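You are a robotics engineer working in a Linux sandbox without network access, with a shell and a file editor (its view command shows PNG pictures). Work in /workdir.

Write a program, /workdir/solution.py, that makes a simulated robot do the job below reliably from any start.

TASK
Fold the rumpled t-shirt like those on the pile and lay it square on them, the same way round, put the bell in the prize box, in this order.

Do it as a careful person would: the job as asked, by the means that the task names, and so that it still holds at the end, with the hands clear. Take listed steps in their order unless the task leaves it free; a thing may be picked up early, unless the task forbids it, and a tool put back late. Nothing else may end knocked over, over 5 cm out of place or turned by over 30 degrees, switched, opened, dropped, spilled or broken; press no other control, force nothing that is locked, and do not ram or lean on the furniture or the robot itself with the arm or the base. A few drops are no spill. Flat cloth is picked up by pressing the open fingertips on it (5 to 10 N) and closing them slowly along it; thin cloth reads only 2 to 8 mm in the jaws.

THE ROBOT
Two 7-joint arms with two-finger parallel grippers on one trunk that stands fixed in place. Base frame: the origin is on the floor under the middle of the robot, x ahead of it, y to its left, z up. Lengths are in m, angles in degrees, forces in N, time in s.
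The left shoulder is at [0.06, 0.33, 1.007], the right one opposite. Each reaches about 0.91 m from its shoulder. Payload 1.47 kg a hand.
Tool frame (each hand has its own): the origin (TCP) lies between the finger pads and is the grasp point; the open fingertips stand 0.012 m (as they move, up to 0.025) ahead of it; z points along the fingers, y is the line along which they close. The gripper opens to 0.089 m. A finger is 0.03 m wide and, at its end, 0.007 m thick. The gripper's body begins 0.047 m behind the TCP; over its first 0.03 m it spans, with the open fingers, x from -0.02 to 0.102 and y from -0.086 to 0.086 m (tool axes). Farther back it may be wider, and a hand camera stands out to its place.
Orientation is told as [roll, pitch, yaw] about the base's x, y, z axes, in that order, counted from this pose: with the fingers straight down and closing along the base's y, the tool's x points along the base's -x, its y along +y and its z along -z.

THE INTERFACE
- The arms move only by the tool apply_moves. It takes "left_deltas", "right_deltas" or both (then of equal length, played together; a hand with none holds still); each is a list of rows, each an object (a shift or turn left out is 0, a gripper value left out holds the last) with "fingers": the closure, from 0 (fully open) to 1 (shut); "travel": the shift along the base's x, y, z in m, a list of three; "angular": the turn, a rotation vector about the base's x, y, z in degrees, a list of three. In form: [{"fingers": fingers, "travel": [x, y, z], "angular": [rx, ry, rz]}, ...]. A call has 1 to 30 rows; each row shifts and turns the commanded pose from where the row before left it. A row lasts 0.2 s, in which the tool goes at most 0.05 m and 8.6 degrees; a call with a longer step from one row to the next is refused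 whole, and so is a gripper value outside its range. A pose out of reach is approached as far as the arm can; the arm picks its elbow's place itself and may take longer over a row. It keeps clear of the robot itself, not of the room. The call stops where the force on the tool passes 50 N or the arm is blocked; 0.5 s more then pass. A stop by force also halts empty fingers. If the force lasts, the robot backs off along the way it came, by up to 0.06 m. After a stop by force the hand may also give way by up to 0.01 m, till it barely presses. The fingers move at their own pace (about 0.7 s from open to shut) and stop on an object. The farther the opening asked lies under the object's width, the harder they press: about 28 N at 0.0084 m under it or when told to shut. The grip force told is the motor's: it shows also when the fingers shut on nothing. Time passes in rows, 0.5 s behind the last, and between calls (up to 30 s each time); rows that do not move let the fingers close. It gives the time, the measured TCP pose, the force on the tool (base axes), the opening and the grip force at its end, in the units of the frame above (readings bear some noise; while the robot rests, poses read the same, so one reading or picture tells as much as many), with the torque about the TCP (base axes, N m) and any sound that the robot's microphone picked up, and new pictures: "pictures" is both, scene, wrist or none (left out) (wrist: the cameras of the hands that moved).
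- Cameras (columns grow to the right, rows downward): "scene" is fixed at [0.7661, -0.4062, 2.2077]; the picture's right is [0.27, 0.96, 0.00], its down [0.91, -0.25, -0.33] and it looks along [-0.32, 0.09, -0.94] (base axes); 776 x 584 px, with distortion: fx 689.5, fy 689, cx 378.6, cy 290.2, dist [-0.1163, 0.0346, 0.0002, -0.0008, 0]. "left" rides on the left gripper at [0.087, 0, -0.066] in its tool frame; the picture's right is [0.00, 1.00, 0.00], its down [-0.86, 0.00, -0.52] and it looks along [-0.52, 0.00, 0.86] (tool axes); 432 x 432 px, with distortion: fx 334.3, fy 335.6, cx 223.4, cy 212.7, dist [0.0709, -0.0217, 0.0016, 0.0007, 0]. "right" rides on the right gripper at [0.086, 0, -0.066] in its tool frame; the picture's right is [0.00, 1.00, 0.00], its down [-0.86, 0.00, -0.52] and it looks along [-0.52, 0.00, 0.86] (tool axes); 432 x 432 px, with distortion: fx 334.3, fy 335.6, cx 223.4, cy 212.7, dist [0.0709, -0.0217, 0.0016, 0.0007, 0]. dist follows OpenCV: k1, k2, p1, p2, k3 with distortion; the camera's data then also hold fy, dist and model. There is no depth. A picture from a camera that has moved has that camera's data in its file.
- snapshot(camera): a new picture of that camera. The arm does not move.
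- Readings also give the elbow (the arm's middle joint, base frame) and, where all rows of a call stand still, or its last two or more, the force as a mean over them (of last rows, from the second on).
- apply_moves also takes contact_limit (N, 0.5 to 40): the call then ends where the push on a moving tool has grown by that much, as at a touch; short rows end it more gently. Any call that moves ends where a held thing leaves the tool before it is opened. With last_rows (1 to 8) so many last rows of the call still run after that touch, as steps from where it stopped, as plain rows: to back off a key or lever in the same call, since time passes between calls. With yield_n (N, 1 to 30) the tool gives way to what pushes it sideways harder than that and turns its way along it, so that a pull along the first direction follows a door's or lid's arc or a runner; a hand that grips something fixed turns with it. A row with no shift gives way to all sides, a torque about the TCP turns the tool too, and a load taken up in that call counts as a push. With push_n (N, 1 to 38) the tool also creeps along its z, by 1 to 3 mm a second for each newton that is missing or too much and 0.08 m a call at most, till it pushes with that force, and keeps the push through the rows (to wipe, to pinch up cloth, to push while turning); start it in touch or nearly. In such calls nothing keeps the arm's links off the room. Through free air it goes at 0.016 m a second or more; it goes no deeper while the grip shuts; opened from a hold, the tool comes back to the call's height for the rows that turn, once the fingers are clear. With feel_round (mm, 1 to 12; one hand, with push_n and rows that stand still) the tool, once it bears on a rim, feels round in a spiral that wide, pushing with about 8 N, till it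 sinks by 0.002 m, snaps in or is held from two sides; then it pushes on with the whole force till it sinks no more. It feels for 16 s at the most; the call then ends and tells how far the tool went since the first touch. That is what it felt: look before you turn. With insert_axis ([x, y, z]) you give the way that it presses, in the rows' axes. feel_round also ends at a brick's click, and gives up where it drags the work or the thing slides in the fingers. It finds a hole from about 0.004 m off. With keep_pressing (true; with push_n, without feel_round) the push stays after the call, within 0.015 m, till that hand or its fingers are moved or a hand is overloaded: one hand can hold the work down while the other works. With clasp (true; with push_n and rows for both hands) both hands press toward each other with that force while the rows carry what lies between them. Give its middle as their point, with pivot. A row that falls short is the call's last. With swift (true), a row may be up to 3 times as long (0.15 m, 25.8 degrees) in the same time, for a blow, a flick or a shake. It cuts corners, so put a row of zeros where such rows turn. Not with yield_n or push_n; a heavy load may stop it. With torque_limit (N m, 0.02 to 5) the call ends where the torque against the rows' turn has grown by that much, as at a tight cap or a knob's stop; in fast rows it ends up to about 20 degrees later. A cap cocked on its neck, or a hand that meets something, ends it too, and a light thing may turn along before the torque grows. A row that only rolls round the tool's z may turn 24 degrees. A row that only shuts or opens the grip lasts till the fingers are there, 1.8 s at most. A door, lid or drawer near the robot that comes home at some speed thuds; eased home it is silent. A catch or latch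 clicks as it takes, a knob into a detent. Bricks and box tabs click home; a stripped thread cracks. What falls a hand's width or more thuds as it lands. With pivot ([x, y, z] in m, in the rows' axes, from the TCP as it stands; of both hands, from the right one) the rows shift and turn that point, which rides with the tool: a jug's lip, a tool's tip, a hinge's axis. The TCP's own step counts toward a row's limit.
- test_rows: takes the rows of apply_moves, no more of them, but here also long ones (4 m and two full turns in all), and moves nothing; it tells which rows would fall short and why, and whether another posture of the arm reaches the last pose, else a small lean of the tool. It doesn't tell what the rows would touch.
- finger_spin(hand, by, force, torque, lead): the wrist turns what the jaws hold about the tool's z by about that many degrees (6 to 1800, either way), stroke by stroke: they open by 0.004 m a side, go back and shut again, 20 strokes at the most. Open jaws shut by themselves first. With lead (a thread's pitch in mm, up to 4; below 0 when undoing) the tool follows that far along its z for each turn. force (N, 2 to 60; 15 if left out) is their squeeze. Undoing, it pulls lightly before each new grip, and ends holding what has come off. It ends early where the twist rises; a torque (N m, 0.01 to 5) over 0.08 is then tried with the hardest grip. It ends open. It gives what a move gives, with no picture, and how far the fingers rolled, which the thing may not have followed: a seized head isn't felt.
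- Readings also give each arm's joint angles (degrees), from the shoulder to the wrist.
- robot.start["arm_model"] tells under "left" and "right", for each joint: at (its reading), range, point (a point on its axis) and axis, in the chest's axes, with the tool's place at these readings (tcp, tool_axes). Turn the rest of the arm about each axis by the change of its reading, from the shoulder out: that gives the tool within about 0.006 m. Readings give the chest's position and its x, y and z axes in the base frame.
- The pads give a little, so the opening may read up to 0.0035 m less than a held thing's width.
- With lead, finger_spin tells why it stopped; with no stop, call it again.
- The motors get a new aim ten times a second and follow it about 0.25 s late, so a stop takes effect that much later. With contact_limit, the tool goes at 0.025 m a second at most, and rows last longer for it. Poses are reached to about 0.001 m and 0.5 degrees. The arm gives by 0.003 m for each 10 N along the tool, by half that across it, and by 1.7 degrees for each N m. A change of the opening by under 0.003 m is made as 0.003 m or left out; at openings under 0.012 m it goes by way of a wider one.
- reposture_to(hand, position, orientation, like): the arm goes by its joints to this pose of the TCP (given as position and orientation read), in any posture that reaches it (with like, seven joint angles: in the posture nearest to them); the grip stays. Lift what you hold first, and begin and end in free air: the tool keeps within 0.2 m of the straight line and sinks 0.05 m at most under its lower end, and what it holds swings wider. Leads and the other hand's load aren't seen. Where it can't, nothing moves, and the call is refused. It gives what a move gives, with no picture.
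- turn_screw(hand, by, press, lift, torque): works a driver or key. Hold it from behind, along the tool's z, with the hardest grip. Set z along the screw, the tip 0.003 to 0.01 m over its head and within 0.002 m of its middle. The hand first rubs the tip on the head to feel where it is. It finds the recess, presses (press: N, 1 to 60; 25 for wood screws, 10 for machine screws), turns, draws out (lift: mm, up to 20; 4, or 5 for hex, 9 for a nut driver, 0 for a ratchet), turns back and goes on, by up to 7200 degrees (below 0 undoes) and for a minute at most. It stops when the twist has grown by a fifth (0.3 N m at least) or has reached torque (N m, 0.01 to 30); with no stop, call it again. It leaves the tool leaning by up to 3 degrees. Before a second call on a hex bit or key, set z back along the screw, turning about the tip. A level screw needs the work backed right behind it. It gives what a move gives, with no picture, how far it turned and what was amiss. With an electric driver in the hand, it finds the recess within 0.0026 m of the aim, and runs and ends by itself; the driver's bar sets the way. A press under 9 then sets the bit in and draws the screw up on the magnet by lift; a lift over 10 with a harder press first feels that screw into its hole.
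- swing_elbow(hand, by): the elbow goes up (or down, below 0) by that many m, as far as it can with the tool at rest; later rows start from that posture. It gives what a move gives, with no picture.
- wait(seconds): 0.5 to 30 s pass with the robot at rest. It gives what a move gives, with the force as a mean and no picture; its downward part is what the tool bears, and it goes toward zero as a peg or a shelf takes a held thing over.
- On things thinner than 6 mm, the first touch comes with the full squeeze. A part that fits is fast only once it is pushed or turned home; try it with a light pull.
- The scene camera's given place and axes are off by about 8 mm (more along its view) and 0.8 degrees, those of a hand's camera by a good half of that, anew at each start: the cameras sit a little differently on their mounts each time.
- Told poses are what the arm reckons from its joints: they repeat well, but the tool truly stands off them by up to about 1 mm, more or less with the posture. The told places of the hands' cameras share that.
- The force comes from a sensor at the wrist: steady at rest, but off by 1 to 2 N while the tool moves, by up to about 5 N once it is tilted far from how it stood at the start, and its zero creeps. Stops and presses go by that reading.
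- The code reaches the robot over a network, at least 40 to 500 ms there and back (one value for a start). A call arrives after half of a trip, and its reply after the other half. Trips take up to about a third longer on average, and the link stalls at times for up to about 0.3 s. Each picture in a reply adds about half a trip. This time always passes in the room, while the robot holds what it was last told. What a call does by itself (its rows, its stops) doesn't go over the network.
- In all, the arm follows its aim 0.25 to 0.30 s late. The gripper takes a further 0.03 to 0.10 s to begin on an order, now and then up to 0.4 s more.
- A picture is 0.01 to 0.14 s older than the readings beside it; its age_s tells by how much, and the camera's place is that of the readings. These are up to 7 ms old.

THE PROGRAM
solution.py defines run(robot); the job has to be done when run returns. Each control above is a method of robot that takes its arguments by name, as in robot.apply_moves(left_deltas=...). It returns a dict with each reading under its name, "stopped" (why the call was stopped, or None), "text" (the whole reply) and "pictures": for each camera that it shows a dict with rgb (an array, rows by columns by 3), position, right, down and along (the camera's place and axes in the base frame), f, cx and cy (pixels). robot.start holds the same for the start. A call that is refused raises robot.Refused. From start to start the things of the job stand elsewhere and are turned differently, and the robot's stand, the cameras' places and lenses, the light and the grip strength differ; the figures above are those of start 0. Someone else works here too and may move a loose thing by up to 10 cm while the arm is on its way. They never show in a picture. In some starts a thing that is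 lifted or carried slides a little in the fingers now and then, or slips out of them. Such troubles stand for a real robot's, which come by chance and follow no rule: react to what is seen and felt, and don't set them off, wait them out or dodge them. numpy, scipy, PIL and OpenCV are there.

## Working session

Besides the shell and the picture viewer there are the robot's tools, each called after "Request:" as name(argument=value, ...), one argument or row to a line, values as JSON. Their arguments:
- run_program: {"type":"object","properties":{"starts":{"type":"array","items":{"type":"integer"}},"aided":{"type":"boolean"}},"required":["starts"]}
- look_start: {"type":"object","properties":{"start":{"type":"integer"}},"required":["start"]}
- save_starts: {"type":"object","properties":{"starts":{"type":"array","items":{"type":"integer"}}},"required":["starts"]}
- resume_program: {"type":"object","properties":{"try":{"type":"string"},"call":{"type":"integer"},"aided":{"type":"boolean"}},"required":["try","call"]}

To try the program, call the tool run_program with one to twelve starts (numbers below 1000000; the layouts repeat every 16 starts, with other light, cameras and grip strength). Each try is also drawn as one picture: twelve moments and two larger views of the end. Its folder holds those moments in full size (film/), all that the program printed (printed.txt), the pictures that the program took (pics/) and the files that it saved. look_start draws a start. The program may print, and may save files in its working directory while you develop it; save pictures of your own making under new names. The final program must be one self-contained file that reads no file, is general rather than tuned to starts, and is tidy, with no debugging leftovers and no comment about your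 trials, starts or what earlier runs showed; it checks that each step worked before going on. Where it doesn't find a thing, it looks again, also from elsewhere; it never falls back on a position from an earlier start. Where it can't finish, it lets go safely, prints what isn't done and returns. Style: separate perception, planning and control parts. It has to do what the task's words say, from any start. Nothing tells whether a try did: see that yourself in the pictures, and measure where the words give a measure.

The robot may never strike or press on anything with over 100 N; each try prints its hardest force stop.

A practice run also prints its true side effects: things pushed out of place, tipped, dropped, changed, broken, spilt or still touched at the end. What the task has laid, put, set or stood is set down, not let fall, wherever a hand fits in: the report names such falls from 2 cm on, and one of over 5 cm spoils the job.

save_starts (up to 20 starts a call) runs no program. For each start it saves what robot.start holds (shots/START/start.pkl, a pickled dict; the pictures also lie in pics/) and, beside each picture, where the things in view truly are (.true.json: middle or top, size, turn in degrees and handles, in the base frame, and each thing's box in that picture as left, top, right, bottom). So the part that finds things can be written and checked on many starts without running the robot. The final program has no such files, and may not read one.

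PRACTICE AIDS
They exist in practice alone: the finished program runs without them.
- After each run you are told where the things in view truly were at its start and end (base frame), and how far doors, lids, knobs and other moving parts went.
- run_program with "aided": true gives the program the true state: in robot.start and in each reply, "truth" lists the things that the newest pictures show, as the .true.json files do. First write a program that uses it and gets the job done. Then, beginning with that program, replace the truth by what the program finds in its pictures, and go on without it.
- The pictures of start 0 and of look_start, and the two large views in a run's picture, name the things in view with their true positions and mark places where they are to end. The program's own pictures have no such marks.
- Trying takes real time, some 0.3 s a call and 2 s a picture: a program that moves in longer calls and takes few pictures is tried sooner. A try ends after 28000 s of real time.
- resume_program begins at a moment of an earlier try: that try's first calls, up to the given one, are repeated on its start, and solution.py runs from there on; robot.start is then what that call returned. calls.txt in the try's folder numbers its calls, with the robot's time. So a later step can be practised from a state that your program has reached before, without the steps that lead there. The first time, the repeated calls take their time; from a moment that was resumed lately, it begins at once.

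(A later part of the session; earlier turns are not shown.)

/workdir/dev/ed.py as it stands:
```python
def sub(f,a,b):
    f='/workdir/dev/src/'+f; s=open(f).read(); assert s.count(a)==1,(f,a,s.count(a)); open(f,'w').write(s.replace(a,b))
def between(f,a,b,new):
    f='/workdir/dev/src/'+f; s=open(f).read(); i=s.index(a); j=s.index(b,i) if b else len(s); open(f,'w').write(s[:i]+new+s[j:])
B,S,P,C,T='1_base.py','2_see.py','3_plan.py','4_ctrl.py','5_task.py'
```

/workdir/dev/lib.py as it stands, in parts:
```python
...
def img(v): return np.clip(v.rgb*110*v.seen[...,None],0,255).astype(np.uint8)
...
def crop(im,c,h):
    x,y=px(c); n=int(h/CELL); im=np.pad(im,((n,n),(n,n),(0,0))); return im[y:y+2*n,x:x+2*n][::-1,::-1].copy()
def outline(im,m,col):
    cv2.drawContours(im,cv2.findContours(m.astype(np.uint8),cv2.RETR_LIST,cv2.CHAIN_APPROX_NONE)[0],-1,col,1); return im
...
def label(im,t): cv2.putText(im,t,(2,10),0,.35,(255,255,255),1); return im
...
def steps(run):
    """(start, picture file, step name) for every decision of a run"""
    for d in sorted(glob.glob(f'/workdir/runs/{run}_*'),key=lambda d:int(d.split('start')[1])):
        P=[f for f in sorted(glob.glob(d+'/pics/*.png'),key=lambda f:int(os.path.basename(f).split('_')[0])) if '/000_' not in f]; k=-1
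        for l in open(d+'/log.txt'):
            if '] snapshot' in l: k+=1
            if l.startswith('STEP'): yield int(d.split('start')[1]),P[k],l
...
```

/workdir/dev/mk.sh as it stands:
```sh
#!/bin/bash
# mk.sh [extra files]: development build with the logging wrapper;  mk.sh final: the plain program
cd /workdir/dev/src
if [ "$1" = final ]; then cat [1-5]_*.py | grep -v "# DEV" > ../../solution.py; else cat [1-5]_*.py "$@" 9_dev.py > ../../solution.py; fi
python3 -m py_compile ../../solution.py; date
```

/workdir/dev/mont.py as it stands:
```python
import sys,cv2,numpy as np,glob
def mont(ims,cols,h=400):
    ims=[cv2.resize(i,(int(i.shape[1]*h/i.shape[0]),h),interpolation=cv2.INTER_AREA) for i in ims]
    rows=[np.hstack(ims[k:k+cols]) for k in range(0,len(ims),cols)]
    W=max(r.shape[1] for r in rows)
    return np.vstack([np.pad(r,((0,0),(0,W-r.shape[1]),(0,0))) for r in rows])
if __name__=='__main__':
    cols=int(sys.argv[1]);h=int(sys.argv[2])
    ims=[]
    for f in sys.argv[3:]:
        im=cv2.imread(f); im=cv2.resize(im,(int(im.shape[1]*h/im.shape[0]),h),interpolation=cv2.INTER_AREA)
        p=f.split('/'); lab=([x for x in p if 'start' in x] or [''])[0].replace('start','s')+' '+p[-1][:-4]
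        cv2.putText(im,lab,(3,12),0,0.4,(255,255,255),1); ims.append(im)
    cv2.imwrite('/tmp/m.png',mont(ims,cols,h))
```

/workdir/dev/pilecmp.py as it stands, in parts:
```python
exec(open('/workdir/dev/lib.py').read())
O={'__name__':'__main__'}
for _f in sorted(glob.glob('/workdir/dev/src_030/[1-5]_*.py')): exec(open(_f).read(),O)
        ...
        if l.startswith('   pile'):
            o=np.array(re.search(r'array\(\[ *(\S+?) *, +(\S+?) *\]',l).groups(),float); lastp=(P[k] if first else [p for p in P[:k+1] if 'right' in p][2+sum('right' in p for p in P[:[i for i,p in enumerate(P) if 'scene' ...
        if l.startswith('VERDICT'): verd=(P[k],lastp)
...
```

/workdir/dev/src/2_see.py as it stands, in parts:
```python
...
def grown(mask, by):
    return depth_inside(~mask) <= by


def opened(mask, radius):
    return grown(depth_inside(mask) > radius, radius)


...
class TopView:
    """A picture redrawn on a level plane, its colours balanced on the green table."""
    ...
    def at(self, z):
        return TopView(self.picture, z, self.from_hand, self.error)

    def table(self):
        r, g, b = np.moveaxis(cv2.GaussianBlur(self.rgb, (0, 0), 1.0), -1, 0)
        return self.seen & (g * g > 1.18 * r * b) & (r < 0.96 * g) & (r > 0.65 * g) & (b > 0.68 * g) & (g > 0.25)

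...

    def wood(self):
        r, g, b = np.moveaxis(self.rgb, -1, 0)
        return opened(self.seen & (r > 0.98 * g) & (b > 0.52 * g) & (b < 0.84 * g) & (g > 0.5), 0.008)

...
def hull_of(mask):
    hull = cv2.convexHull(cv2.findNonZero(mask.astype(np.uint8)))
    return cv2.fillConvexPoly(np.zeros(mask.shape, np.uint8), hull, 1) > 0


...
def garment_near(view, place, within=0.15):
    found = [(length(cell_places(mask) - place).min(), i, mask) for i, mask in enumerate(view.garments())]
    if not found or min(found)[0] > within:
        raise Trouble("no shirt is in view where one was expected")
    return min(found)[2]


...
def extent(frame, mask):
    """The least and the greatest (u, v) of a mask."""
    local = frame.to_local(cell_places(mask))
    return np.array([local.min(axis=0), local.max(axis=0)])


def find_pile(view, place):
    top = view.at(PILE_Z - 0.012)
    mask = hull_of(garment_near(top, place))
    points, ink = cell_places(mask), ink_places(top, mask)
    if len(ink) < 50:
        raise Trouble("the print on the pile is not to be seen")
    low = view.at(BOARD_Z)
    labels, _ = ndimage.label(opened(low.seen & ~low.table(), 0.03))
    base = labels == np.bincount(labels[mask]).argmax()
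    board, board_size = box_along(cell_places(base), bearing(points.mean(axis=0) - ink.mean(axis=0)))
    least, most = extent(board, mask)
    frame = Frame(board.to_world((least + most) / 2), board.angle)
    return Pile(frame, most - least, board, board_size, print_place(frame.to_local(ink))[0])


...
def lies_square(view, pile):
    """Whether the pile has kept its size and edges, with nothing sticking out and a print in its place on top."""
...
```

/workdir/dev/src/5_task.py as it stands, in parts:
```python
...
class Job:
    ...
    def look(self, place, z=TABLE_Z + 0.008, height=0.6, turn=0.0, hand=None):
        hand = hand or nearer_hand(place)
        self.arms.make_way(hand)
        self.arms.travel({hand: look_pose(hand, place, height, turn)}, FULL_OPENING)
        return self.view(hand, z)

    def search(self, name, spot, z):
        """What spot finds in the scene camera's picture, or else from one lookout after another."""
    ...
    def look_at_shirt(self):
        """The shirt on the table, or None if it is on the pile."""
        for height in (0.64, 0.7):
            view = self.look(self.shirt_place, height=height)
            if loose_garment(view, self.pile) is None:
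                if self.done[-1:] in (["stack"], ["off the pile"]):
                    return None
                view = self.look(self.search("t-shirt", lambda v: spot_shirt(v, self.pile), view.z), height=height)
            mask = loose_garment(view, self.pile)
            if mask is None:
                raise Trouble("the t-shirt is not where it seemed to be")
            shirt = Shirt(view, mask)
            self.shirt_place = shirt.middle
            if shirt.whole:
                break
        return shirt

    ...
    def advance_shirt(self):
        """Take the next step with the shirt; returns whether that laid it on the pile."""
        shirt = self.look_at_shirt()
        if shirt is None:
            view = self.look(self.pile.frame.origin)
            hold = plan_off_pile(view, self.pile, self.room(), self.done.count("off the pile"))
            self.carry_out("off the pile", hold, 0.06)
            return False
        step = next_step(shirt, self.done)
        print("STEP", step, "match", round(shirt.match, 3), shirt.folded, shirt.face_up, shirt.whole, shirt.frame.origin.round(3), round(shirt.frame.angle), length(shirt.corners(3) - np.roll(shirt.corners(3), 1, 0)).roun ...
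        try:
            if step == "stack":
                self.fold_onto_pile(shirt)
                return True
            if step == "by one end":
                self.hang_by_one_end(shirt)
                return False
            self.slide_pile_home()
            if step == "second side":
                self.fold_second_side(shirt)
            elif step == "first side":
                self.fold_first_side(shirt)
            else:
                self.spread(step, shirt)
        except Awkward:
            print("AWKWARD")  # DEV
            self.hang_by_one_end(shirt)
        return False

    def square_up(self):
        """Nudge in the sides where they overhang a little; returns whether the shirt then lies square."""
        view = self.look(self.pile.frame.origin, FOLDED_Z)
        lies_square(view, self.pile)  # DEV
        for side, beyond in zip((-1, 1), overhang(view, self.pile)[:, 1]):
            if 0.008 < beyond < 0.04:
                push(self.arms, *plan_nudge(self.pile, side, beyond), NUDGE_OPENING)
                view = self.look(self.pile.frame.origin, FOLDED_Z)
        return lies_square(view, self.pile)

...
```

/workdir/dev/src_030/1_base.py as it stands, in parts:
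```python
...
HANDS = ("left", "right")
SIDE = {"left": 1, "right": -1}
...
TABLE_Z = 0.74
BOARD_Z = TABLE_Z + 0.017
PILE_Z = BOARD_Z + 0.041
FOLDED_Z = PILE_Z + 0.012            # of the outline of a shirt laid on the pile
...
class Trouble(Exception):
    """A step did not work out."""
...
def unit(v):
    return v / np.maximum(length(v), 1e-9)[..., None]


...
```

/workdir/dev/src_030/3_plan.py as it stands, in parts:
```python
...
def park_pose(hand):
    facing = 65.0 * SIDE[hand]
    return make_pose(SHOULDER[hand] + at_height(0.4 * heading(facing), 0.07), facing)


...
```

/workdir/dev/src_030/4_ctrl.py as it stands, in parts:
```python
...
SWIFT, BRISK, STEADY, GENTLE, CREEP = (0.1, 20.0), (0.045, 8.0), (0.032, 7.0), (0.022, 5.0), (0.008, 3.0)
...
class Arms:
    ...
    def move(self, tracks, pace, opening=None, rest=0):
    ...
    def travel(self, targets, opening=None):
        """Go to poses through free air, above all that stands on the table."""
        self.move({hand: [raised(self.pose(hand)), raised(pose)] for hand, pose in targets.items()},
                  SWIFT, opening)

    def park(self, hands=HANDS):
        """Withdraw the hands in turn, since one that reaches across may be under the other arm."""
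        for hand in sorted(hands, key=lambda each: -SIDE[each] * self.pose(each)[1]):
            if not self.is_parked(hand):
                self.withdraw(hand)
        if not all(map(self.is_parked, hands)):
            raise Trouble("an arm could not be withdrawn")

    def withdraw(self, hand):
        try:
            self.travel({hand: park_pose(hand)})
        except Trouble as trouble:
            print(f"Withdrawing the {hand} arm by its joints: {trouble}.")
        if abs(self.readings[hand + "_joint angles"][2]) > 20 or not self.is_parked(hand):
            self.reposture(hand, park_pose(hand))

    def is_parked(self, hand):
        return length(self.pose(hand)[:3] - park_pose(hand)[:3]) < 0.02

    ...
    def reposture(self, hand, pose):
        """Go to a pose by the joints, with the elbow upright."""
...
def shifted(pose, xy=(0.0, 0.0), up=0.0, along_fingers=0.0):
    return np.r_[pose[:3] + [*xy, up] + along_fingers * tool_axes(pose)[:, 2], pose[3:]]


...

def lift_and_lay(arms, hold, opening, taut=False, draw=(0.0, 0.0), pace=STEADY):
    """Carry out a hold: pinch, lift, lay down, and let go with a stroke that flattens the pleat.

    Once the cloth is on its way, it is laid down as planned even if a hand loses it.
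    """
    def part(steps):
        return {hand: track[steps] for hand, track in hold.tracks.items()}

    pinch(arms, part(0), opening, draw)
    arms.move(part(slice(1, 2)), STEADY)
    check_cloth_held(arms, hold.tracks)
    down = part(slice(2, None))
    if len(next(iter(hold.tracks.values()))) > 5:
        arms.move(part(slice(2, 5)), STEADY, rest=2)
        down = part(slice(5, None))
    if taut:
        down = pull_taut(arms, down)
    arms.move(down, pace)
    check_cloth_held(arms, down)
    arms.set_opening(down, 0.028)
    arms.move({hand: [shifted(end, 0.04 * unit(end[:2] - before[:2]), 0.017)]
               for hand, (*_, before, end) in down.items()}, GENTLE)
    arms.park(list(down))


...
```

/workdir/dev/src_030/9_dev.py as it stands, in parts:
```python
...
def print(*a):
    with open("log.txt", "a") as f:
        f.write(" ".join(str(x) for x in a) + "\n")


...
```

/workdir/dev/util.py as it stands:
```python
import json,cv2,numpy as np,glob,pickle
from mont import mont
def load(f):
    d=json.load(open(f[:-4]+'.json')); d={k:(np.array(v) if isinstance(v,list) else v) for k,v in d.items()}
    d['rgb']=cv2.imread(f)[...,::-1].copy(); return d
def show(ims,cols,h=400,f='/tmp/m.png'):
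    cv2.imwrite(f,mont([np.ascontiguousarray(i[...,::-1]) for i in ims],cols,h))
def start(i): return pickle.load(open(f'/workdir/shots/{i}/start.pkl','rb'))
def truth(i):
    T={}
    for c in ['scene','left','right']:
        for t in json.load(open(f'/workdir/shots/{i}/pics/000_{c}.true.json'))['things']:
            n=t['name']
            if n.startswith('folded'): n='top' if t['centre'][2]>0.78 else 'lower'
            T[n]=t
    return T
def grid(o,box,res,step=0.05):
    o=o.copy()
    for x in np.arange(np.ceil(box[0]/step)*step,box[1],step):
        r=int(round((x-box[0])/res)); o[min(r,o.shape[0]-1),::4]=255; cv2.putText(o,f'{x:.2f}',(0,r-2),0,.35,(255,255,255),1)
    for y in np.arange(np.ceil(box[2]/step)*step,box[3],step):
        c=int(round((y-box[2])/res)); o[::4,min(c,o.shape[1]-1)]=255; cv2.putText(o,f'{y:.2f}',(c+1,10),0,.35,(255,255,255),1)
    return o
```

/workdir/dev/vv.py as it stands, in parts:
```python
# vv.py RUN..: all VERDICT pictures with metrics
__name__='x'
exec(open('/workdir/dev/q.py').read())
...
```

View /tmp/m.png

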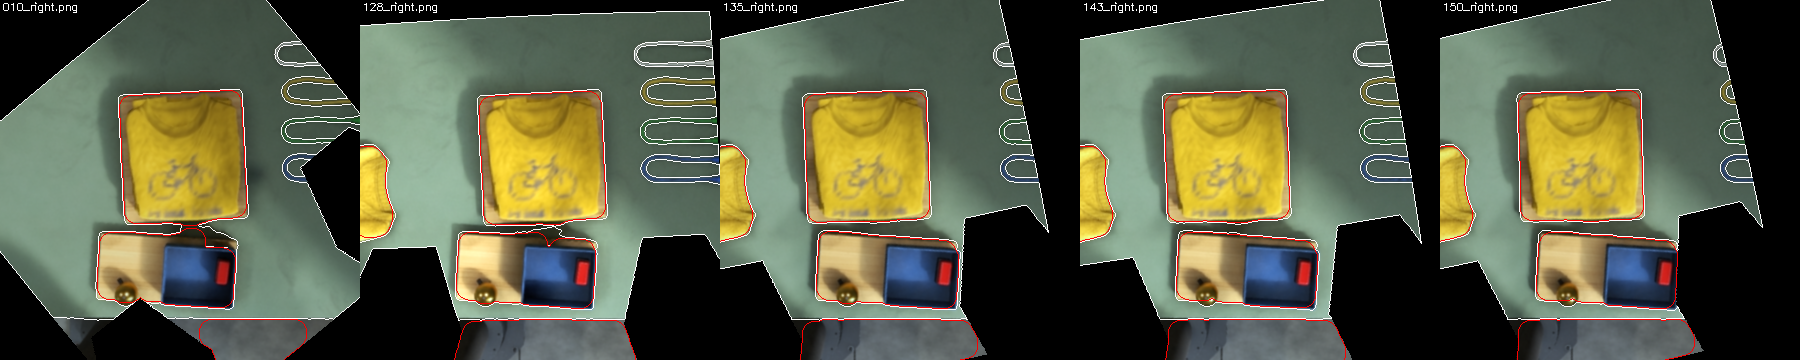

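```bash
cd /workdir/dev; cat > t.py <<'E'
import glob,re
R=[]
for d in sorted(glob.glob('/workdir/runs/02[456]*')+glob.glob('/workdir/runs/03[04]*')):
    L=open(d+'/log.txt').read().split('\n')
    for i,l in enumerate(L):
        if l.startswith('   hold stack'):
            J=[j for j in range(i,min(i+14,len(L))) if 'lift_and_lay>set_opening' in L[j]]
            if not J: continue
            a,b=L[J[0]],L[J[0]+1]
            f=lambda s:re.search(r'\| r (\[.*?\]) (\[.*?\]).*?q=(\[.*?\])',s).groups()
            R.append((eval(f(a)[2])[3],d[-13:],f(a)[0],f(a)[1],f(a)[2],f(b)[2],'STOP' if 'stopped' in b else ''))
R.sort()
for r in R[::-1][:24]: print(*r[1:])
print(len(R))
E
python3 t.py; python3 - <<'E'
import pickle,numpy as np
s=pickle.load(open('/workdir/shots/0/start.pkl','rb'))
m=s['arm_model']['right']; print(m.keys() if isinstance(m,dict) else m)
for j in m['joints']: print(j)
print(m['tcp'])
E
```

```text
s/025_start68 [0.446,-0.171,0.818] [96,23,-40] [-61,15,63,169,-28,-35,-78] [-53,-4,47,171,-61,-38,-45] 
s/026_start84 [0.445,-0.17,0.817] [96,27,-40] [-65,20,63,168,-34,-33,-80] [-64,3,55,171,-61,-40,-52] 
034_start5012 [0.443,-0.172,0.819] [97,26,-40] [-63,18,59,168,-39,-34,-76] [-58,2,47,170,-66,-40,-48] 
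/030_start100 [0.446,-0.171,0.818] [96,27,-40] [-68,22,66,168,-32,-32,-84] [-52,2,43,171,-61,-41,-53] 
s/025_start68 [0.447,-0.175,0.818] [96,27,-40] [-63,20,58,167,-40,-34,-77] [-69,3,58,170,-63,-39,-52] 
s/024_start52 [0.447,-0.171,0.818] [96,26,-40] [-58,17,55,167,-39,-35,-74] [-49,3,41,171,-58,-41,-54] 
s/026_start95 [0.49,-0.293,0.818] [90,27,-40] [-98,39,75,163,-29,-14,-104] [-113,36,79,166,-63,-11,-76] 
s/026_start92 [0.49,-0.296,0.818] [89,27,-40] [-98,39,74,163,-30,-14,-102] [-113,36,78,165,-67,-12,-73] 
s/025_start79 [0.493,-0.302,0.818] [91,25,-40] [-99,38,78,163,-21,-13,-110] [-116,37,82,166,-58,-9,-82] 
s/025_start65 [0.49,-0.327,0.818] [90,23,-40] [-104,37,78,163,-25,-12,-108] [-120,38,82,166,-62,-8,-81] 
s/030_start97 [0.487,-0.319,0.819] [90,27,-40] [-105,42,78,162,-24,-9,-112] [-121,46,81,166,-58,-2,-88] 
s/026_start88 [0.491,-0.318,0.818] [90,27,-40] [-104,42,79,162,-18,-10,-116] [-120,43,83,167,-47,-4,-96] 
s/026_start81 [0.49,-0.319,0.818] [90,28,-40] [-105,43,80,162,-18,-8,-117] [-121,44,83,167,-52,-3,-93] 
s/025_start79 [0.492,-0.301,0.818] [91,27,-40] [-101,42,79,162,-16,-11,-117] [-117,42,84,168,-41,-6,-99] 
s/025_start65 [0.492,-0.326,0.818] [90,25,-40] [-104,40,78,162,-24,-10,-111] [-120,43,82,165,-59,-3,-85] 
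s/024_start63 [0.495,-0.294,0.819] [91,27,-40] [-99,41,77,162,-21,-12,-112] [-114,41,79,165,-58,-7,-84] 
s/024_start49 [0.491,-0.32,0.818] [90,27,-40] [-105,43,78,162,-23,-8,-113] [-120,46,81,166,-54,-2,-91] 
034_start5057 [0.487,-0.318,0.818] [90,27,-40] [-105,42,77,162,-27,-9,-110] [-121,45,83,167,-51,-2,-93] 
034_start5048 [0.492,-0.318,0.818] [89,27,-40] [-104,45,91,162,29,-10,-154] [-103,46,94,160,46,-10,-168] STOP
034_start5048 [0.487,-0.324,0.818] [89,27,-40] [-106,45,92,162,31,-9,-156] [-105,46,94,160,47,-9,-169] STOP
034_start5036 [0.485,-0.295,0.818] [90,27,-40] [-97,36,70,162,-44,-16,-91] [-115,36,79,167,-64,-12,-76] 
034_start5023 [0.493,-0.298,0.818] [91,27,-40] [-100,42,80,162,-15,-10,-117] [-115,43,79,164,-65,-5,-79] 
/030_start111 [0.494,-0.294,0.818] [90,27,-40] [-98,40,77,162,-22,-13,-109] [-113,37,79,166,-59,-10,-81] 
s/025_start75 [0.435,-0.382,0.818] [-87,-23,40] [-31,-10,6,160,85,40,-21] [-34,-21,3,167,76,44,-14] 
69
dict_keys(['at', 'range', 'point', 'axis', 'slides', 'tcp', 'tool_axes'])
  File "<stdin>", line 4, in <module>
KeyError: 'joints'
```

```bash
cd /workdir/dev; grep -B4 -A1 "^Trying again\|^Withdrawing" ../runs/034_start5012/log.txt | sed 's/ rt=[0-9]*//; s/[a-z_]*>//g; s/ F=\[[^]]*\]//g' | cut -c1-260 | head -40
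```

```text
  [30] move t=72 | l [0.351,0.302,0.909] [36,0,0] w=39.7 q=[-25,-38,27,153,18,64,25] | r [0.76,0.092,0.91] [36,38,0] w=40.0 q=[20,48,15,70,-13,25,0] 
  [31] move t=74 | l [0.351,0.302,0.753] [36,0,0] w=39.7 q=[-30,-11,40,164,17,25,30] | r [0.778,0.109,0.758] [36,38,0] w=40.3 q=[24,70,12,56,-14,17,0] 
  [32] pinch t=77 | l [0.352,0.302,0.745] [37,0,0] w=3.5 q=[-32,-9,40,164,16,23,31] | r [0.785,0.116,0.753] [36,38,0] w=1.3 q=[25,74,13,50,-13,19,-1] 
  [33] move t=79 | l [0.322,0.372,0.893] [23,0,0] w=3.5 q=[-28,-42,18,159,13,62,3] | r [0.698,0.087,0.889] [23,15,3] w=0.8 q=[29,54,9,49,-8,62,14] 
Trying again: the right hand holds no cloth.
  [34] let_go t=80 | l [0.322,0.371,0.848] [23,0,0] w=3.5 q=[-27,-37,20,164,14,52,3] 
--
  [88] move t=237 | l [0.489,0.589,0.752] [45,0,0] w=2.9 q=[-86,40,58,118,-47,48,46] | r [0.251,0.35,0.752] [45,1,0] w=4.0 q=[61,66,30,51,-29,68,40] 
  [89] set_opening t=238 | l [0.489,0.589,0.752] [45,0,0] w=28.0 q=[-86,40,58,118,-47,48,46] | r [0.252,0.35,0.752] [45,1,0] w=28.0 q=[61,66,30,51,-29,68,40] 
  [90] move t=239 | l [0.476,0.602,0.761] [45,0,0] w=28.0 q=[-90,40,60,120,-47,48,43] | r [0.25,0.352,0.753] [45,1,0] w=28.0 q=[61,66,30,50,-29,68,40] 
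       right hand out of reach, approached as far as the arm can: row 1 (row 1: the arm would meet the other arm; short by 0.019 m and 1.0 degrees)
Trying again: the left hand fell short of its aim.
  [91] set_opening t=240 | l [0.476,0.603,0.761] [45,0,0] w=60.0 q=[-90,40,60,119,-47,48,43] | r [0.25,0.352,0.753] [45,1,0] w=60.0 q=[61,66,30,50,-29,68,40] 
--
  [101] pinch t=262 | l [0.754,0.363,0.744] [3,0,0] w=6.7 q=[-163,-66,140,57,39,68,-15] 
  [102] move t=264 | l [0.703,0.435,0.966] [9,0,0] w=6.7 q=[-165,-48,132,56,34,89,-15] 
  [103] move t=270 | l [0.534,0.701,1.319] [38,34,0] w=6.4 q=[-174,-29,94,49,46,91,-16] 
       left hand out of reach, approached as far as the arm can: row 19 (row 19: joint 1 at its end (1 is at the shoulder); short by 0.027 m and 3.0 degrees)
Trying again: the left hand fell short of its aim.
  [104] let_go t=274 | l [0.534,0.701,0.848] [38,34,0] w=6.4 q=[-152,-39,113,121,84,27,-58] 
--
  [183] move t=506 | l [0.485,0.585,0.752] [46,0,0] w=3.2 q=[-73,30,43,122,-32,40,37] | r [0.254,0.353,0.751] [45,1,0] w=3.2 q=[59,68,34,49,-34,69,41] 
  [184] set_opening t=508 | l [0.485,0.585,0.753] [45,1,0] w=28.0 q=[-73,30,43,122,-32,40,37] | r [0.255,0.354,0.752] [45,1,0] w=28.5 q=[59,68,34,49,-34,69,41] 
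  [185] move t=509 | l [0.471,0.6,0.761] [45,1,0] w=28.0 q=[-76,28,44,123,-31,40,33] | r [0.254,0.355,0.753] [45,1,0] w=28.5 q=[60,68,34,48,-34,70,41] 
       right hand out of reach, approached as far as the arm can: row 1 (row 1: the arm would meet the other arm; short by 0.02 m and 2.0 degrees)
Trying again: the left hand fell short of its aim.
  [186] set_opening t=510 | l [0.471,0.6,0.761] [45,1,0] w=60.0 q=[-76,28,44,123,-30,40,33] | r [0.254,0.355,0.753] [45,1,0] w=60.5 q=[60,68,34,48,-34,70,41] 
--
  [283] set_opening t=792 | l [0.434,-0.079,0.818] [96,-27,-40] w=28.5 q=[104,31,-53,145,-3,-28,154] | r [0.443,-0.172,0.819] [97,26,-40] w=27.5 q=[-63,18,59,168,-39,-34,-76] 
  [284] move t=794 | l [0.394,-0.085,0.834] [96,-27,-40] w=28.5 q=[120,28,-61,150,6,-24,151] | r [0.403,-0.175,0.835] [96,28,-37] w=27.5 q=[-58,2,47,170,-66,-40,-48] 
  [285] move t=797 | r [0.289,-0.653,1.058] [-46,4,-4] w=27.5 q=[-175,-33,89,87,-148,-87,142] 
       right hand out of reach, approached as far as the arm can: row 10 (row 10: joint 1 at its end (1 is at the shoulder); short by 0.075 m and 19.0 degrees)
Withdrawing the right arm by its joints: the right hand fell short of its aim.
  [286] reposture t=802 | r [0.229,-0.693,1.077] [-65,0,0] w=27.5 q=[-60,-15,-4,110,-1,84,1] 
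```

```bash
cd /workdir/dev; sed -n '/\[121\]/,/\[136\]/p' ../runs/034_start5048/log.txt | sed 's/ rt=[0-9]*//; s/ F=\[[^]]*\]//g' | cut -c1-200; ls ../runs/034_start5048/pics | grep "^1[23].*png"; sed -n 116,122p ../runs/034_start5048/calls.txt | cut -c1-150; python3 mont.py 4 400 $(ls ../runs/034_start5048/pics/1[23]*.png | head -4)
```

```text
  [121] park>withdraw>travel>move t=311 | r [0.23,-0.692,1.077] [-65,0,0] w=60.5 q=[-160,42,123,108,-34,96,31] 
  [122] keep_at>let_go>park>withdraw>reposture t=315 | r [0.229,-0.692,1.077] [-65,0,0] w=60.5 q=[-61,-15,-4,110,-1,84,1] 
  [123] park>withdraw>travel>move t=319 | l [0.23,0.693,1.076] [65,0,0] w=60.5 q=[-58,-15,-6,110,-2,84,1] 
  [124] look_at_shirt>look>travel>move t=323 | l [0.498,0.148,1.259] [-23,31,0] w=88.5 q=[-20,-24,29,96,18,74,-13] 
  [125] snapshot left
  [126] park>withdraw>travel>move t=326 | l [0.231,0.691,1.078] [65,0,0] w=88.5 q=[-56,-15,-7,111,-2,84,2] 
  [127] advance_shirt>look>travel>move t=329 | r [0.497,-0.288,1.217] [5,31,-1] w=88.9 q=[-28,-32,22,110,18,69,-14] 
  [128] snapshot right
   hold off the pile 1.92 {'right': [[0.6, -0.28, 0.81, 5.46, 0.0, 0.0], [0.24, 0.27, 1.32, 73.48, 36.52, 0.0], [0.78, -0.04, 0.75, 21.94, 14.95, -0.0]]}
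  [129] lift_and_lay>pinch>travel>move t=332 | r [0.597,-0.279,0.909] [5,0,1] w=60.1 q=[-25,17,34,104,-10,62,7] 
  [130] carry_out>lift_and_lay>pinch>move t=334 | r [0.598,-0.277,0.816] [5,0,0] w=60.1 q=[-24,26,32,110,-18,50,12] 
  [131] advance_shirt>carry_out>lift_and_lay>pinch t=336 | r [0.599,-0.277,0.807] [5,0,0] w=10.5 q=[-23,26,32,110,-18,48,13] 
  [132] advance_shirt>carry_out>lift_and_lay>move t=338 | r [0.523,-0.169,1.007] [19,0,0] w=10.1 q=[-21,3,41,103,-2,74,2] 
  [133] advance_shirt>carry_out>lift_and_lay>move t=344 | r [0.24,0.272,1.319] [73,36,0] w=9.7 q=[39,24,61,46,-32,84,11] 
  [134] advance_shirt>carry_out>lift_and_lay>move t=350 | r [0.78,-0.04,0.755] [22,15,0] w=9.7 q=[10,70,29,47,-32,53,11] 
  [135] advance_shirt>carry_out>lift_and_lay>set_opening t=352 | r [0.78,-0.04,0.753] [22,15,0] w=27.7 q=[10,70,28,48,-32,52,12] 
  [136] advance_shirt>carry_out>lift_and_lay>move t=353 | r [0.815,-0.06,0.769] [22,21,0] w=27.7 q=[7,70,28,47,-33,47,9] 
125_left.png
129_right.png
137_right.png
116 297.3 s apply_moves
117 302.6 s apply_moves
118 303.6 s apply_moves
119 305.7 s apply_moves
120 306.9 s apply_moves
121 310.8 s apply_moves
122 315.2 s reposture_to
```

View /tmp/m.png

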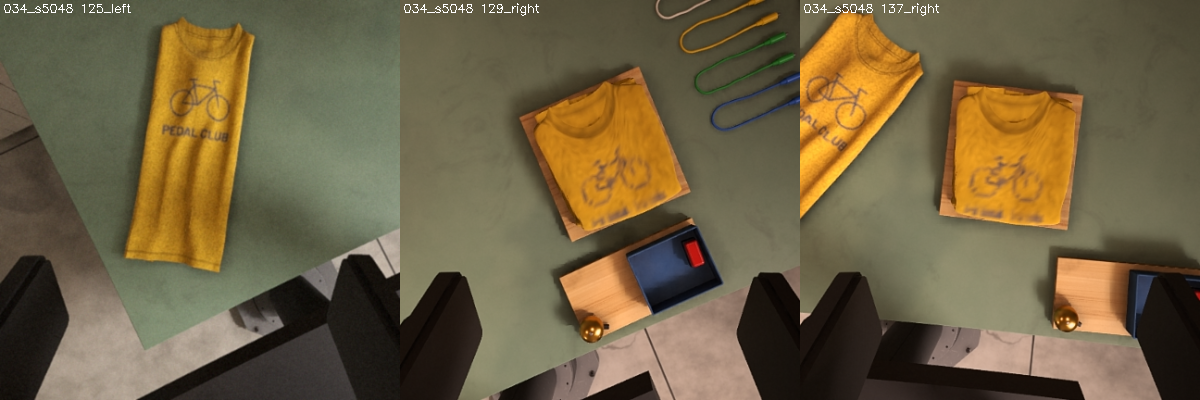

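```bash
cd /workdir/dev; cp -r src src_034; grep -n "def find_pile" -A16 src/2_see.py; grep -n "square up" src/*.py; cat > t.py <<'E'
exec(open('/workdir/dev/ed.py').read())
sub(S,'''    def wood(self):
''','''    def warm(self):
        """Wood and yellow cloth alike, lit or shaded."""
        r, g, b = np.moveaxis(cv2.GaussianBlur(self.rgb, (0, 0), 1.0), -1, 0)
        return self.seen & (r > 0.96 * g) & (b < 0.9 * g)

    def wood(self):
''')
sub(S,'''    low = view.at(BOARD_Z)
    labels, _ = ndimage.label(opened(low.seen & ~low.table(), 0.03))
''','''    labels, _ = ndimage.label(opened(mask | view.at(BOARD_Z).warm() & grown(mask, 0.05), 0.03))
''')
sub(S,'''    least, most = extent(board, mask)
''','''    least, most = extent(board, mask)
    if (board_size - (most - least)).max() > 0.06:
        raise Trouble("the pile's board cannot be told from what lies beside it")
''')
sub(T,'''                if self.done[-1:] in (["stack"], ["off the pile"]):''','''                if self.done and self.done[-1] in ("stack", "square up", "off the pile"):''')
sub(T,'''        """Take the next step with the shirt; returns whether that laid it on the pile."""
        shirt = self.look_at_shirt()
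        if shirt is None:
''','''        """Take the next step with the shirt; returns whether it is newly laid on the pile."""
        shirt = self.look_at_shirt()
        if shirt is None:
            if self.done[-1] == "stack":
                return True
''')
sub(T,'''        view = self.look(self.pile.frame.origin, FOLDED_Z)
        lies_square(view, self.pile)  # DEV
''','''        self.done.append("square up")
        view = self.look(self.pile.frame.origin, FOLDED_Z)
        lies_square(view, self.pile)  # DEV
''')
E
python3 t.py; cat > boardcmp.py <<'E'
exec(open('/workdir/dev/lib.py').read())
O={'__name__':'__main__'}
for _f in sorted(glob.glob('/workdir/dev/src_034/[1-5]_*.py')): exec(open(_f).read(),O)
R=[]
for d in sorted(glob.glob('/workdir/runs/02[456]*')+glob.glob('/workdir/runs/03[04]*')):
    P=[f for f in sorted(glob.glob(d+'/pics/*.png'),key=lambda f:int(os.path.basename(f).split('_')[0])) if '/000_' not in f]; k=-1; first=True
    for l in open(d+'/log.txt'):
        if '] snapshot' in l: k+=1
        if l.startswith('   pile'):
            o=np.array(re.search(r'array\(\[ *(\S+?) *, +(\S+?) *\]',l).groups(),float)
            f=P[[i for i,p in enumerate(P) if 'scene' in p][1]-1] if first else P[k]; first=False
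            try:
                pic=load(f); a,b=(G['find_pile'](G['TopView'](pic,TABLE_Z),o) for G in (O,globals()))
            except Exception as e: print(f,repr(e)); continue
            r=np.r_[b.board_size*1000,(b.board.origin-a.board.origin)*1000,b.board.angle-a.board.angle,(b.board_size-b.size)*1000]; R.append(r)
            if np.abs(r[2:4]).max()>3 or abs(r[4])>1: print(f[14:],r.round(1),(a.board_size*1000).round())
print(len(R)); print(np.percentile(R,(0,2,50,98,100),axis=0).round(1))
E
python3 boardcmp.py
```

```text
200:def find_pile(view, place):
201-    top = view.at(PILE_Z - 0.012)
202-    mask = hull_of(garment_near(top, place))
203-    points, ink = cell_places(mask), ink_places(top, mask)
204-    if len(ink) < 50:
205-        raise Trouble("the print on the pile is not to be seen")
206-    low = view.at(BOARD_Z)
207-    labels, _ = ndimage.label(opened(low.seen & ~low.table(), 0.03))
208-    base = labels == np.bincount(labels[mask]).argmax()
209-    board, board_size = box_along(cell_places(base), bearing(points.mean(axis=0) - ink.mean(axis=0)))
210-    least, most = extent(board, mask)
211-    frame = Frame(board.to_world((least + most) / 2), board.angle)
212-    return Pile(frame, most - least, board, board_size, print_place(frame.to_local(ink))[0])
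213-
214-
215-def overhang(view, pile):
216-    """How far cloth reaches past the pile's edges, as [[near, right], [far, left]]."""
025_start74/pics/369_right.png [268.7 265.   -0.5  -2.    1.5   6.   17.7] [270. 264.]
025_start77/pics/424_right.png [276.3 266.3   1.6   3.   -1.9  13.2  19.6] [276. 267.]
034_start5018/pics/011_right.png [263.2 247.2  76.5 -16.6   7.   19.1  31.2] [439. 289.]
034_start5018/pics/196_right.png [314.  264.   64.4  13.5  -1.8  44.   18. ] [449. 282.]
034_start5018/pics/203_right.png [294.  264.   74.3  12.3  -1.4  24.   18. ] [447. 282.]
034_start5018/pics/209_right.png [298.  264.   72.3  12.3  -1.4  28.   18. ] [447. 282.]
034_start5018/pics/216_right.png [292.  264.   76.3  12.4  -1.4  22.   18. ] [445. 282.]
240
[[246.5 236.   -0.5 -16.6  -1.9   6.   16. ]
 [250.6 238.    0.   -0.1  -0.8  12.   18. ]
 [257.7 244.6   0.1   0.    0.   18.8  30.9]
 [284.9 264.   15.4   1.4   0.1  22.   34. ]
 [314.  271.6  76.5  13.5   7.   44.   34. ]]
```

```bash
cd /workdir/dev; cat > t.py <<'E'
exec(open('/workdir/dev/lib.py').read())
ims=[]
for n in ('011','196','203'):
    v=TopView(load(f'/workdir/runs/034_start5018/pics/{n}_right.png'),BOARD_Z); top=v.at(PILE_Z-.012); m=hull_of(garment_near(top,np.array([.64,-.28])))
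    im=img(v); a=im.copy(); outline(im,v.warm(),(255,255,255)); outline(im,m,(0,0,255)); outline(im,opened(m|v.warm()&grown(m,.05),.03),(255,0,0))
    ims+=[cv2.resize(crop(i,(.58,-.28),.24),(480,480),interpolation=cv2.INTER_NEAREST) for i in ((a,im) if n=='196' else (im,))]
cv2.imwrite('/tmp/m.png',np.hstack(ims)[...,::-1])
E
python3 t.py
```

```text
(no output)
```

View /tmp/m.png

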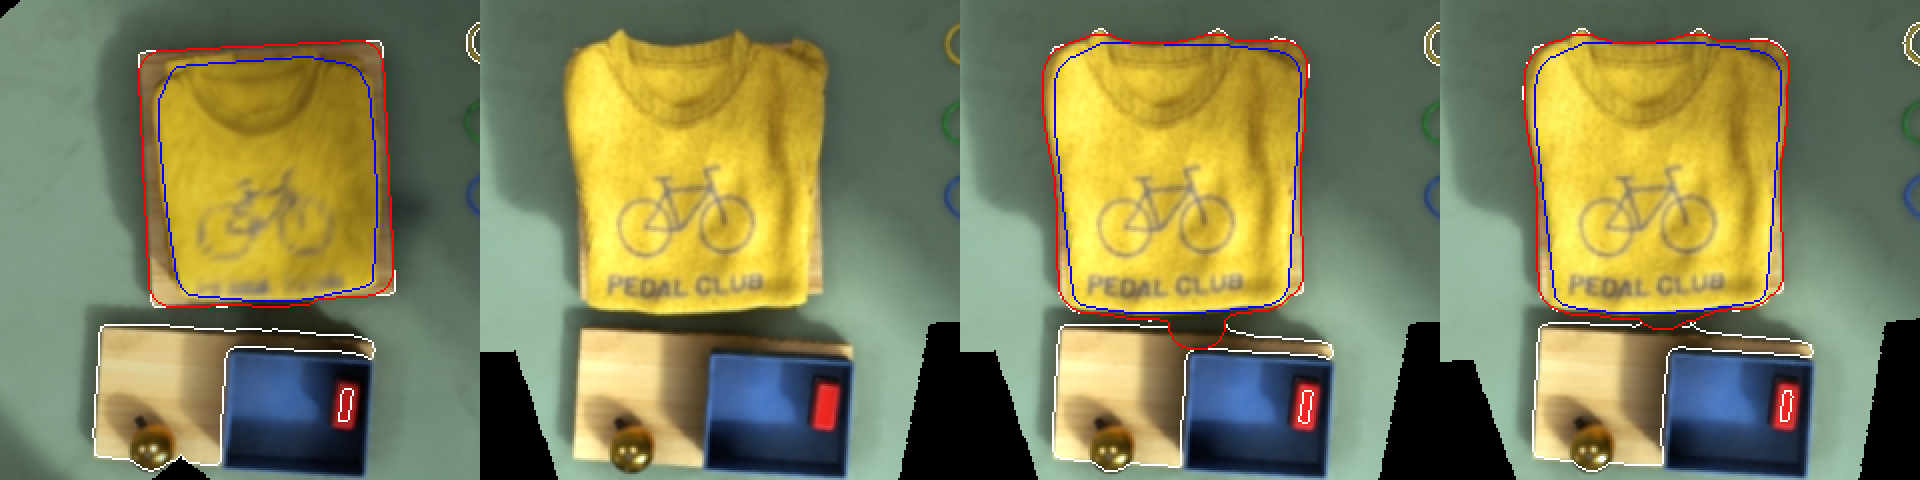

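```bash
cd /workdir/dev; cat > t.py <<'E'
exec(open('/workdir/dev/ed.py').read())
sub(S,"        return self.seen & (r > 0.96 * g) & (b < 0.9 * g)\n","        return self.seen & (r > 0.96 * g) & (r - b > 0.17)\n")
sub(S,"grown(mask, 0.05), 0.03))","grown(mask, 0.04), 0.03))")
sub(C,'''    arms.move({hand: [shifted(end, 0.04 * unit(end[:2] - before[:2]), 0.017)]
               for hand, (*_, before, end) in down.items()}, GENTLE)
''','''    arms.move({hand: [parting_pose(*track[-2:])] for hand, track in down.items()}, GENTLE)
''')
sub(C,'''def lift_and_lay(''','''def parting_pose(before, end):
    """A little farther on and higher, and more upright, which keeps the wrist off the trunk."""
    pose = shifted(end, 0.04 * unit(end[:2] - before[:2]), 0.017)
    return np.r_[pose[:5], 0.75 * pose[5]]


def lift_and_lay(''')
E
python3 t.py; python3 boardcmp.py; cat exp/sq.py; cat src/9_dev.py
```

```text
024_start55/pics/160_right.png [272.  250.   -0.4  -0.4   1.4  14.   30. ] [275. 251.]
025_start74/pics/369_right.png [268.5 265.   -0.4  -2.    1.5   5.8  17.7] [270. 264.]
025_start77/pics/424_right.png [276.3 265.9   2.4   4.5  -2.8  12.1  19.7] [276. 267.]
034_start5018/pics/011_right.png [260.5 246.1  76.6 -16.5   6.8  16.4  30. ] [439. 289.]
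034_start5018/pics/196_right.png [284.  264.   79.4  13.5  -1.8  14.   18. ] [449. 282.]
034_start5018/pics/203_right.png [284.  264.   79.3  12.3  -1.4  14.   18. ] [447. 282.]
034_start5018/pics/209_right.png [284.  264.   79.3  12.3  -1.4  14.   18. ] [447. 282.]
034_start5018/pics/216_right.png [284.  264.   80.3  12.4  -1.4  14.   18. ] [445. 282.]
240
[[246.  236.   -1.5 -16.5  -2.8   5.8  16. ]
 [249.9 237.9  -1.   -1.   -1.1  12.   18. ]
 [256.7 244.    0.    0.    0.   18.   30. ]
 [284.  264.   18.7   1.9   0.9  21.3  33.1]
 [286.  271.6  80.3  13.5   6.8  22.   34. ]]

def overhang(job):
    view = job.look(job.pile.frame.origin, PILE_Z + 0.012); lies_square(view, job.pile)
    return np.abs(extent(job.pile.frame, garment_near(view, job.pile.frame.origin)))[:, 1]

def nudge(job, side, reach, way):
    F = job.pile.frame; hand = "right"; facing = F.angle + 90 * side
    tips = np.array([[*F.to_world((0.055, side * v)), z] for v, z in [(reach + 0.03, way[0][1])] + [(v + 0.013, z) for v, z in way] + [(reach + .03, way[-1][1])]])
    poses, _ = leant_into_reach(hand, make_pose(tips, facing, -10.0))
    poses[:, :3] += tip_setback(0.06) * tool_axes(poses)[:, :, 2]
    job.arms.travel({hand: poses[0]}, 0.06); job.arms.move({hand: poses[:1]}, STEADY); job.arms.move({hand: poses[1:]}, CREEP)

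def stack(job):
    job.look_at_pile(); shirt = job.look_at_shirt()
    piles = Frame(job.pile.frame.origin[None], np.array([job.pile.frame.angle]))
    hold = plan_half_fold(half_fold_grips(shirt)[:, None], piles, job.pile.size, job.room())[0]
    job.carry_out("stack", hold, 0.05, pace=GENTLE)


# ---- development only: logging wrapper
import time as _time, traceback as _tb, pickle as _pk, builtins as _bi


def print(*a):
    with open("log.txt", "a") as f:
        f.write(" ".join(str(x) for x in a) + "\n")


class _Logged:
    def __init__(self, robot):
        self._r, self.start, self.Refused, self.n = robot, robot.start, robot.Refused, 0
        self.truth = {}

    def __getattr__(self, name):
        def f(**kw):
            t = _time.time(); self.n += 1
            try:
                r = getattr(self._r, name)(**kw)
            except self.Refused as e:
                print(f"  [{self.n}] {name} REFUSED {e}"); raise
            who = ">".join(fr.name for fr in _tb.extract_stack()[-7:-1] if fr.name not in ("call", "play", "f", "run", "_run", "<module>"))
            if "left_position" in r and name != "snapshot":
                A = Arms(self); A.readings = r
                hs = [h for h in HANDS if h + "_deltas" in kw or kw.get("hand") == h] or HANDS
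                print(f"  [{self.n}] {who} t={r['time_s']:.0f} rt={_time.time()-t:.0f}", *[f"| {h[0]} {np.round(A.pose(h)[:3],3).tolist()} {np.round(A.pose(h)[3:]).astype(int).tolist()} w={r[h+'_width']*1000:.1f} F={np.round(r[h+'_force'],1).tolist()} q={np.round(r[h+'_joint angles']).astype(int).tolist()}".replace(", ", ",") for h in hs], r.get("stopped") or "")
            else:
                print(f"  [{self.n}] {name} {kw.get('camera','')}")
            for l in r["text"].split("\n"):
                if l and not l.startswith(("time_s", "left_", "right_", "chest", "stopped", "left joints", "right joints", "pictures", "taken", "every row", "stops so far")):
                    print("      >>", l[:260])
            for t in r.get("truth") or []:
                self.truth[t["name"]] = t
                if t["name"] == "yellow t-shirt" and name == "snapshot":
                    print("      TRUTH", {k: v for k, v in t.items() if k not in ("name", "box", "centre")})
            return r
        return f


_run = run


def run(robot):
    t = _time.time()
    try:
        _run(_Logged(robot))
    except Exception:
        print(_tb.format_exc()); _bi.print(_tb.format_exc()[-600:])
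    print("END real", round(_time.time() - t))
```

```bash
cd /workdir/dev; cat > t.py <<'E'
exec(open('/workdir/dev/ed.py').read())
between(C,'    def park(self','    def is_parked','''    def park(self, hands=HANDS):
        """Withdraw the hands in turn, and twice round, since either arm may be in the other's way at first."""
        for hand in 2 * sorted(hands, key=lambda each: -SIDE[each] * self.pose(each)[1]):
            self.withdraw(hand)
        if not all(map(self.is_parked, hands)):
            raise Trouble("an arm could not be withdrawn")

    def withdraw(self, hand):
        try:
            if not self.is_parked(hand):
                self.travel({hand: park_pose(hand)})
        except Trouble as trouble:
            print(f"Withdrawing the {hand} arm by its joints: {trouble}.")
        if abs(self.readings[hand + "_joint angles"][2]) > 20 or not self.is_parked(hand):
            self.reposture(hand, park_pose(hand))

''')
E
python3 t.py; ./mk.sh; timeout 500 python3 fake.py 2>&1 | tail -8 | cut -c1-200
```

```text
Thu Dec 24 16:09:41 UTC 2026
   pile Pile(frame=Frame(origin=array([ 0.556, -0.404]), angle=2.6025619506835938), size=array([0.236, 0.21 ]), board=Frame(origin=array([ 0.562, -0.405]), angle=2.6025619506835938), board_size=array(
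Trying again: the pile's board did not slide as far as it was pushed.
Not done: the t-shirt does not lie folded on the pile.
   bell [0.25, -0.299, 0.744, -6.298, 0.0, 0.0]
   bell [0.245, -0.3, 0.744, -1.074, 0.0, 0.0]
Trying again: the bell is not between the fingers.
Not done: the bell is not in the prize box.
sim time 318.20000000000005
```

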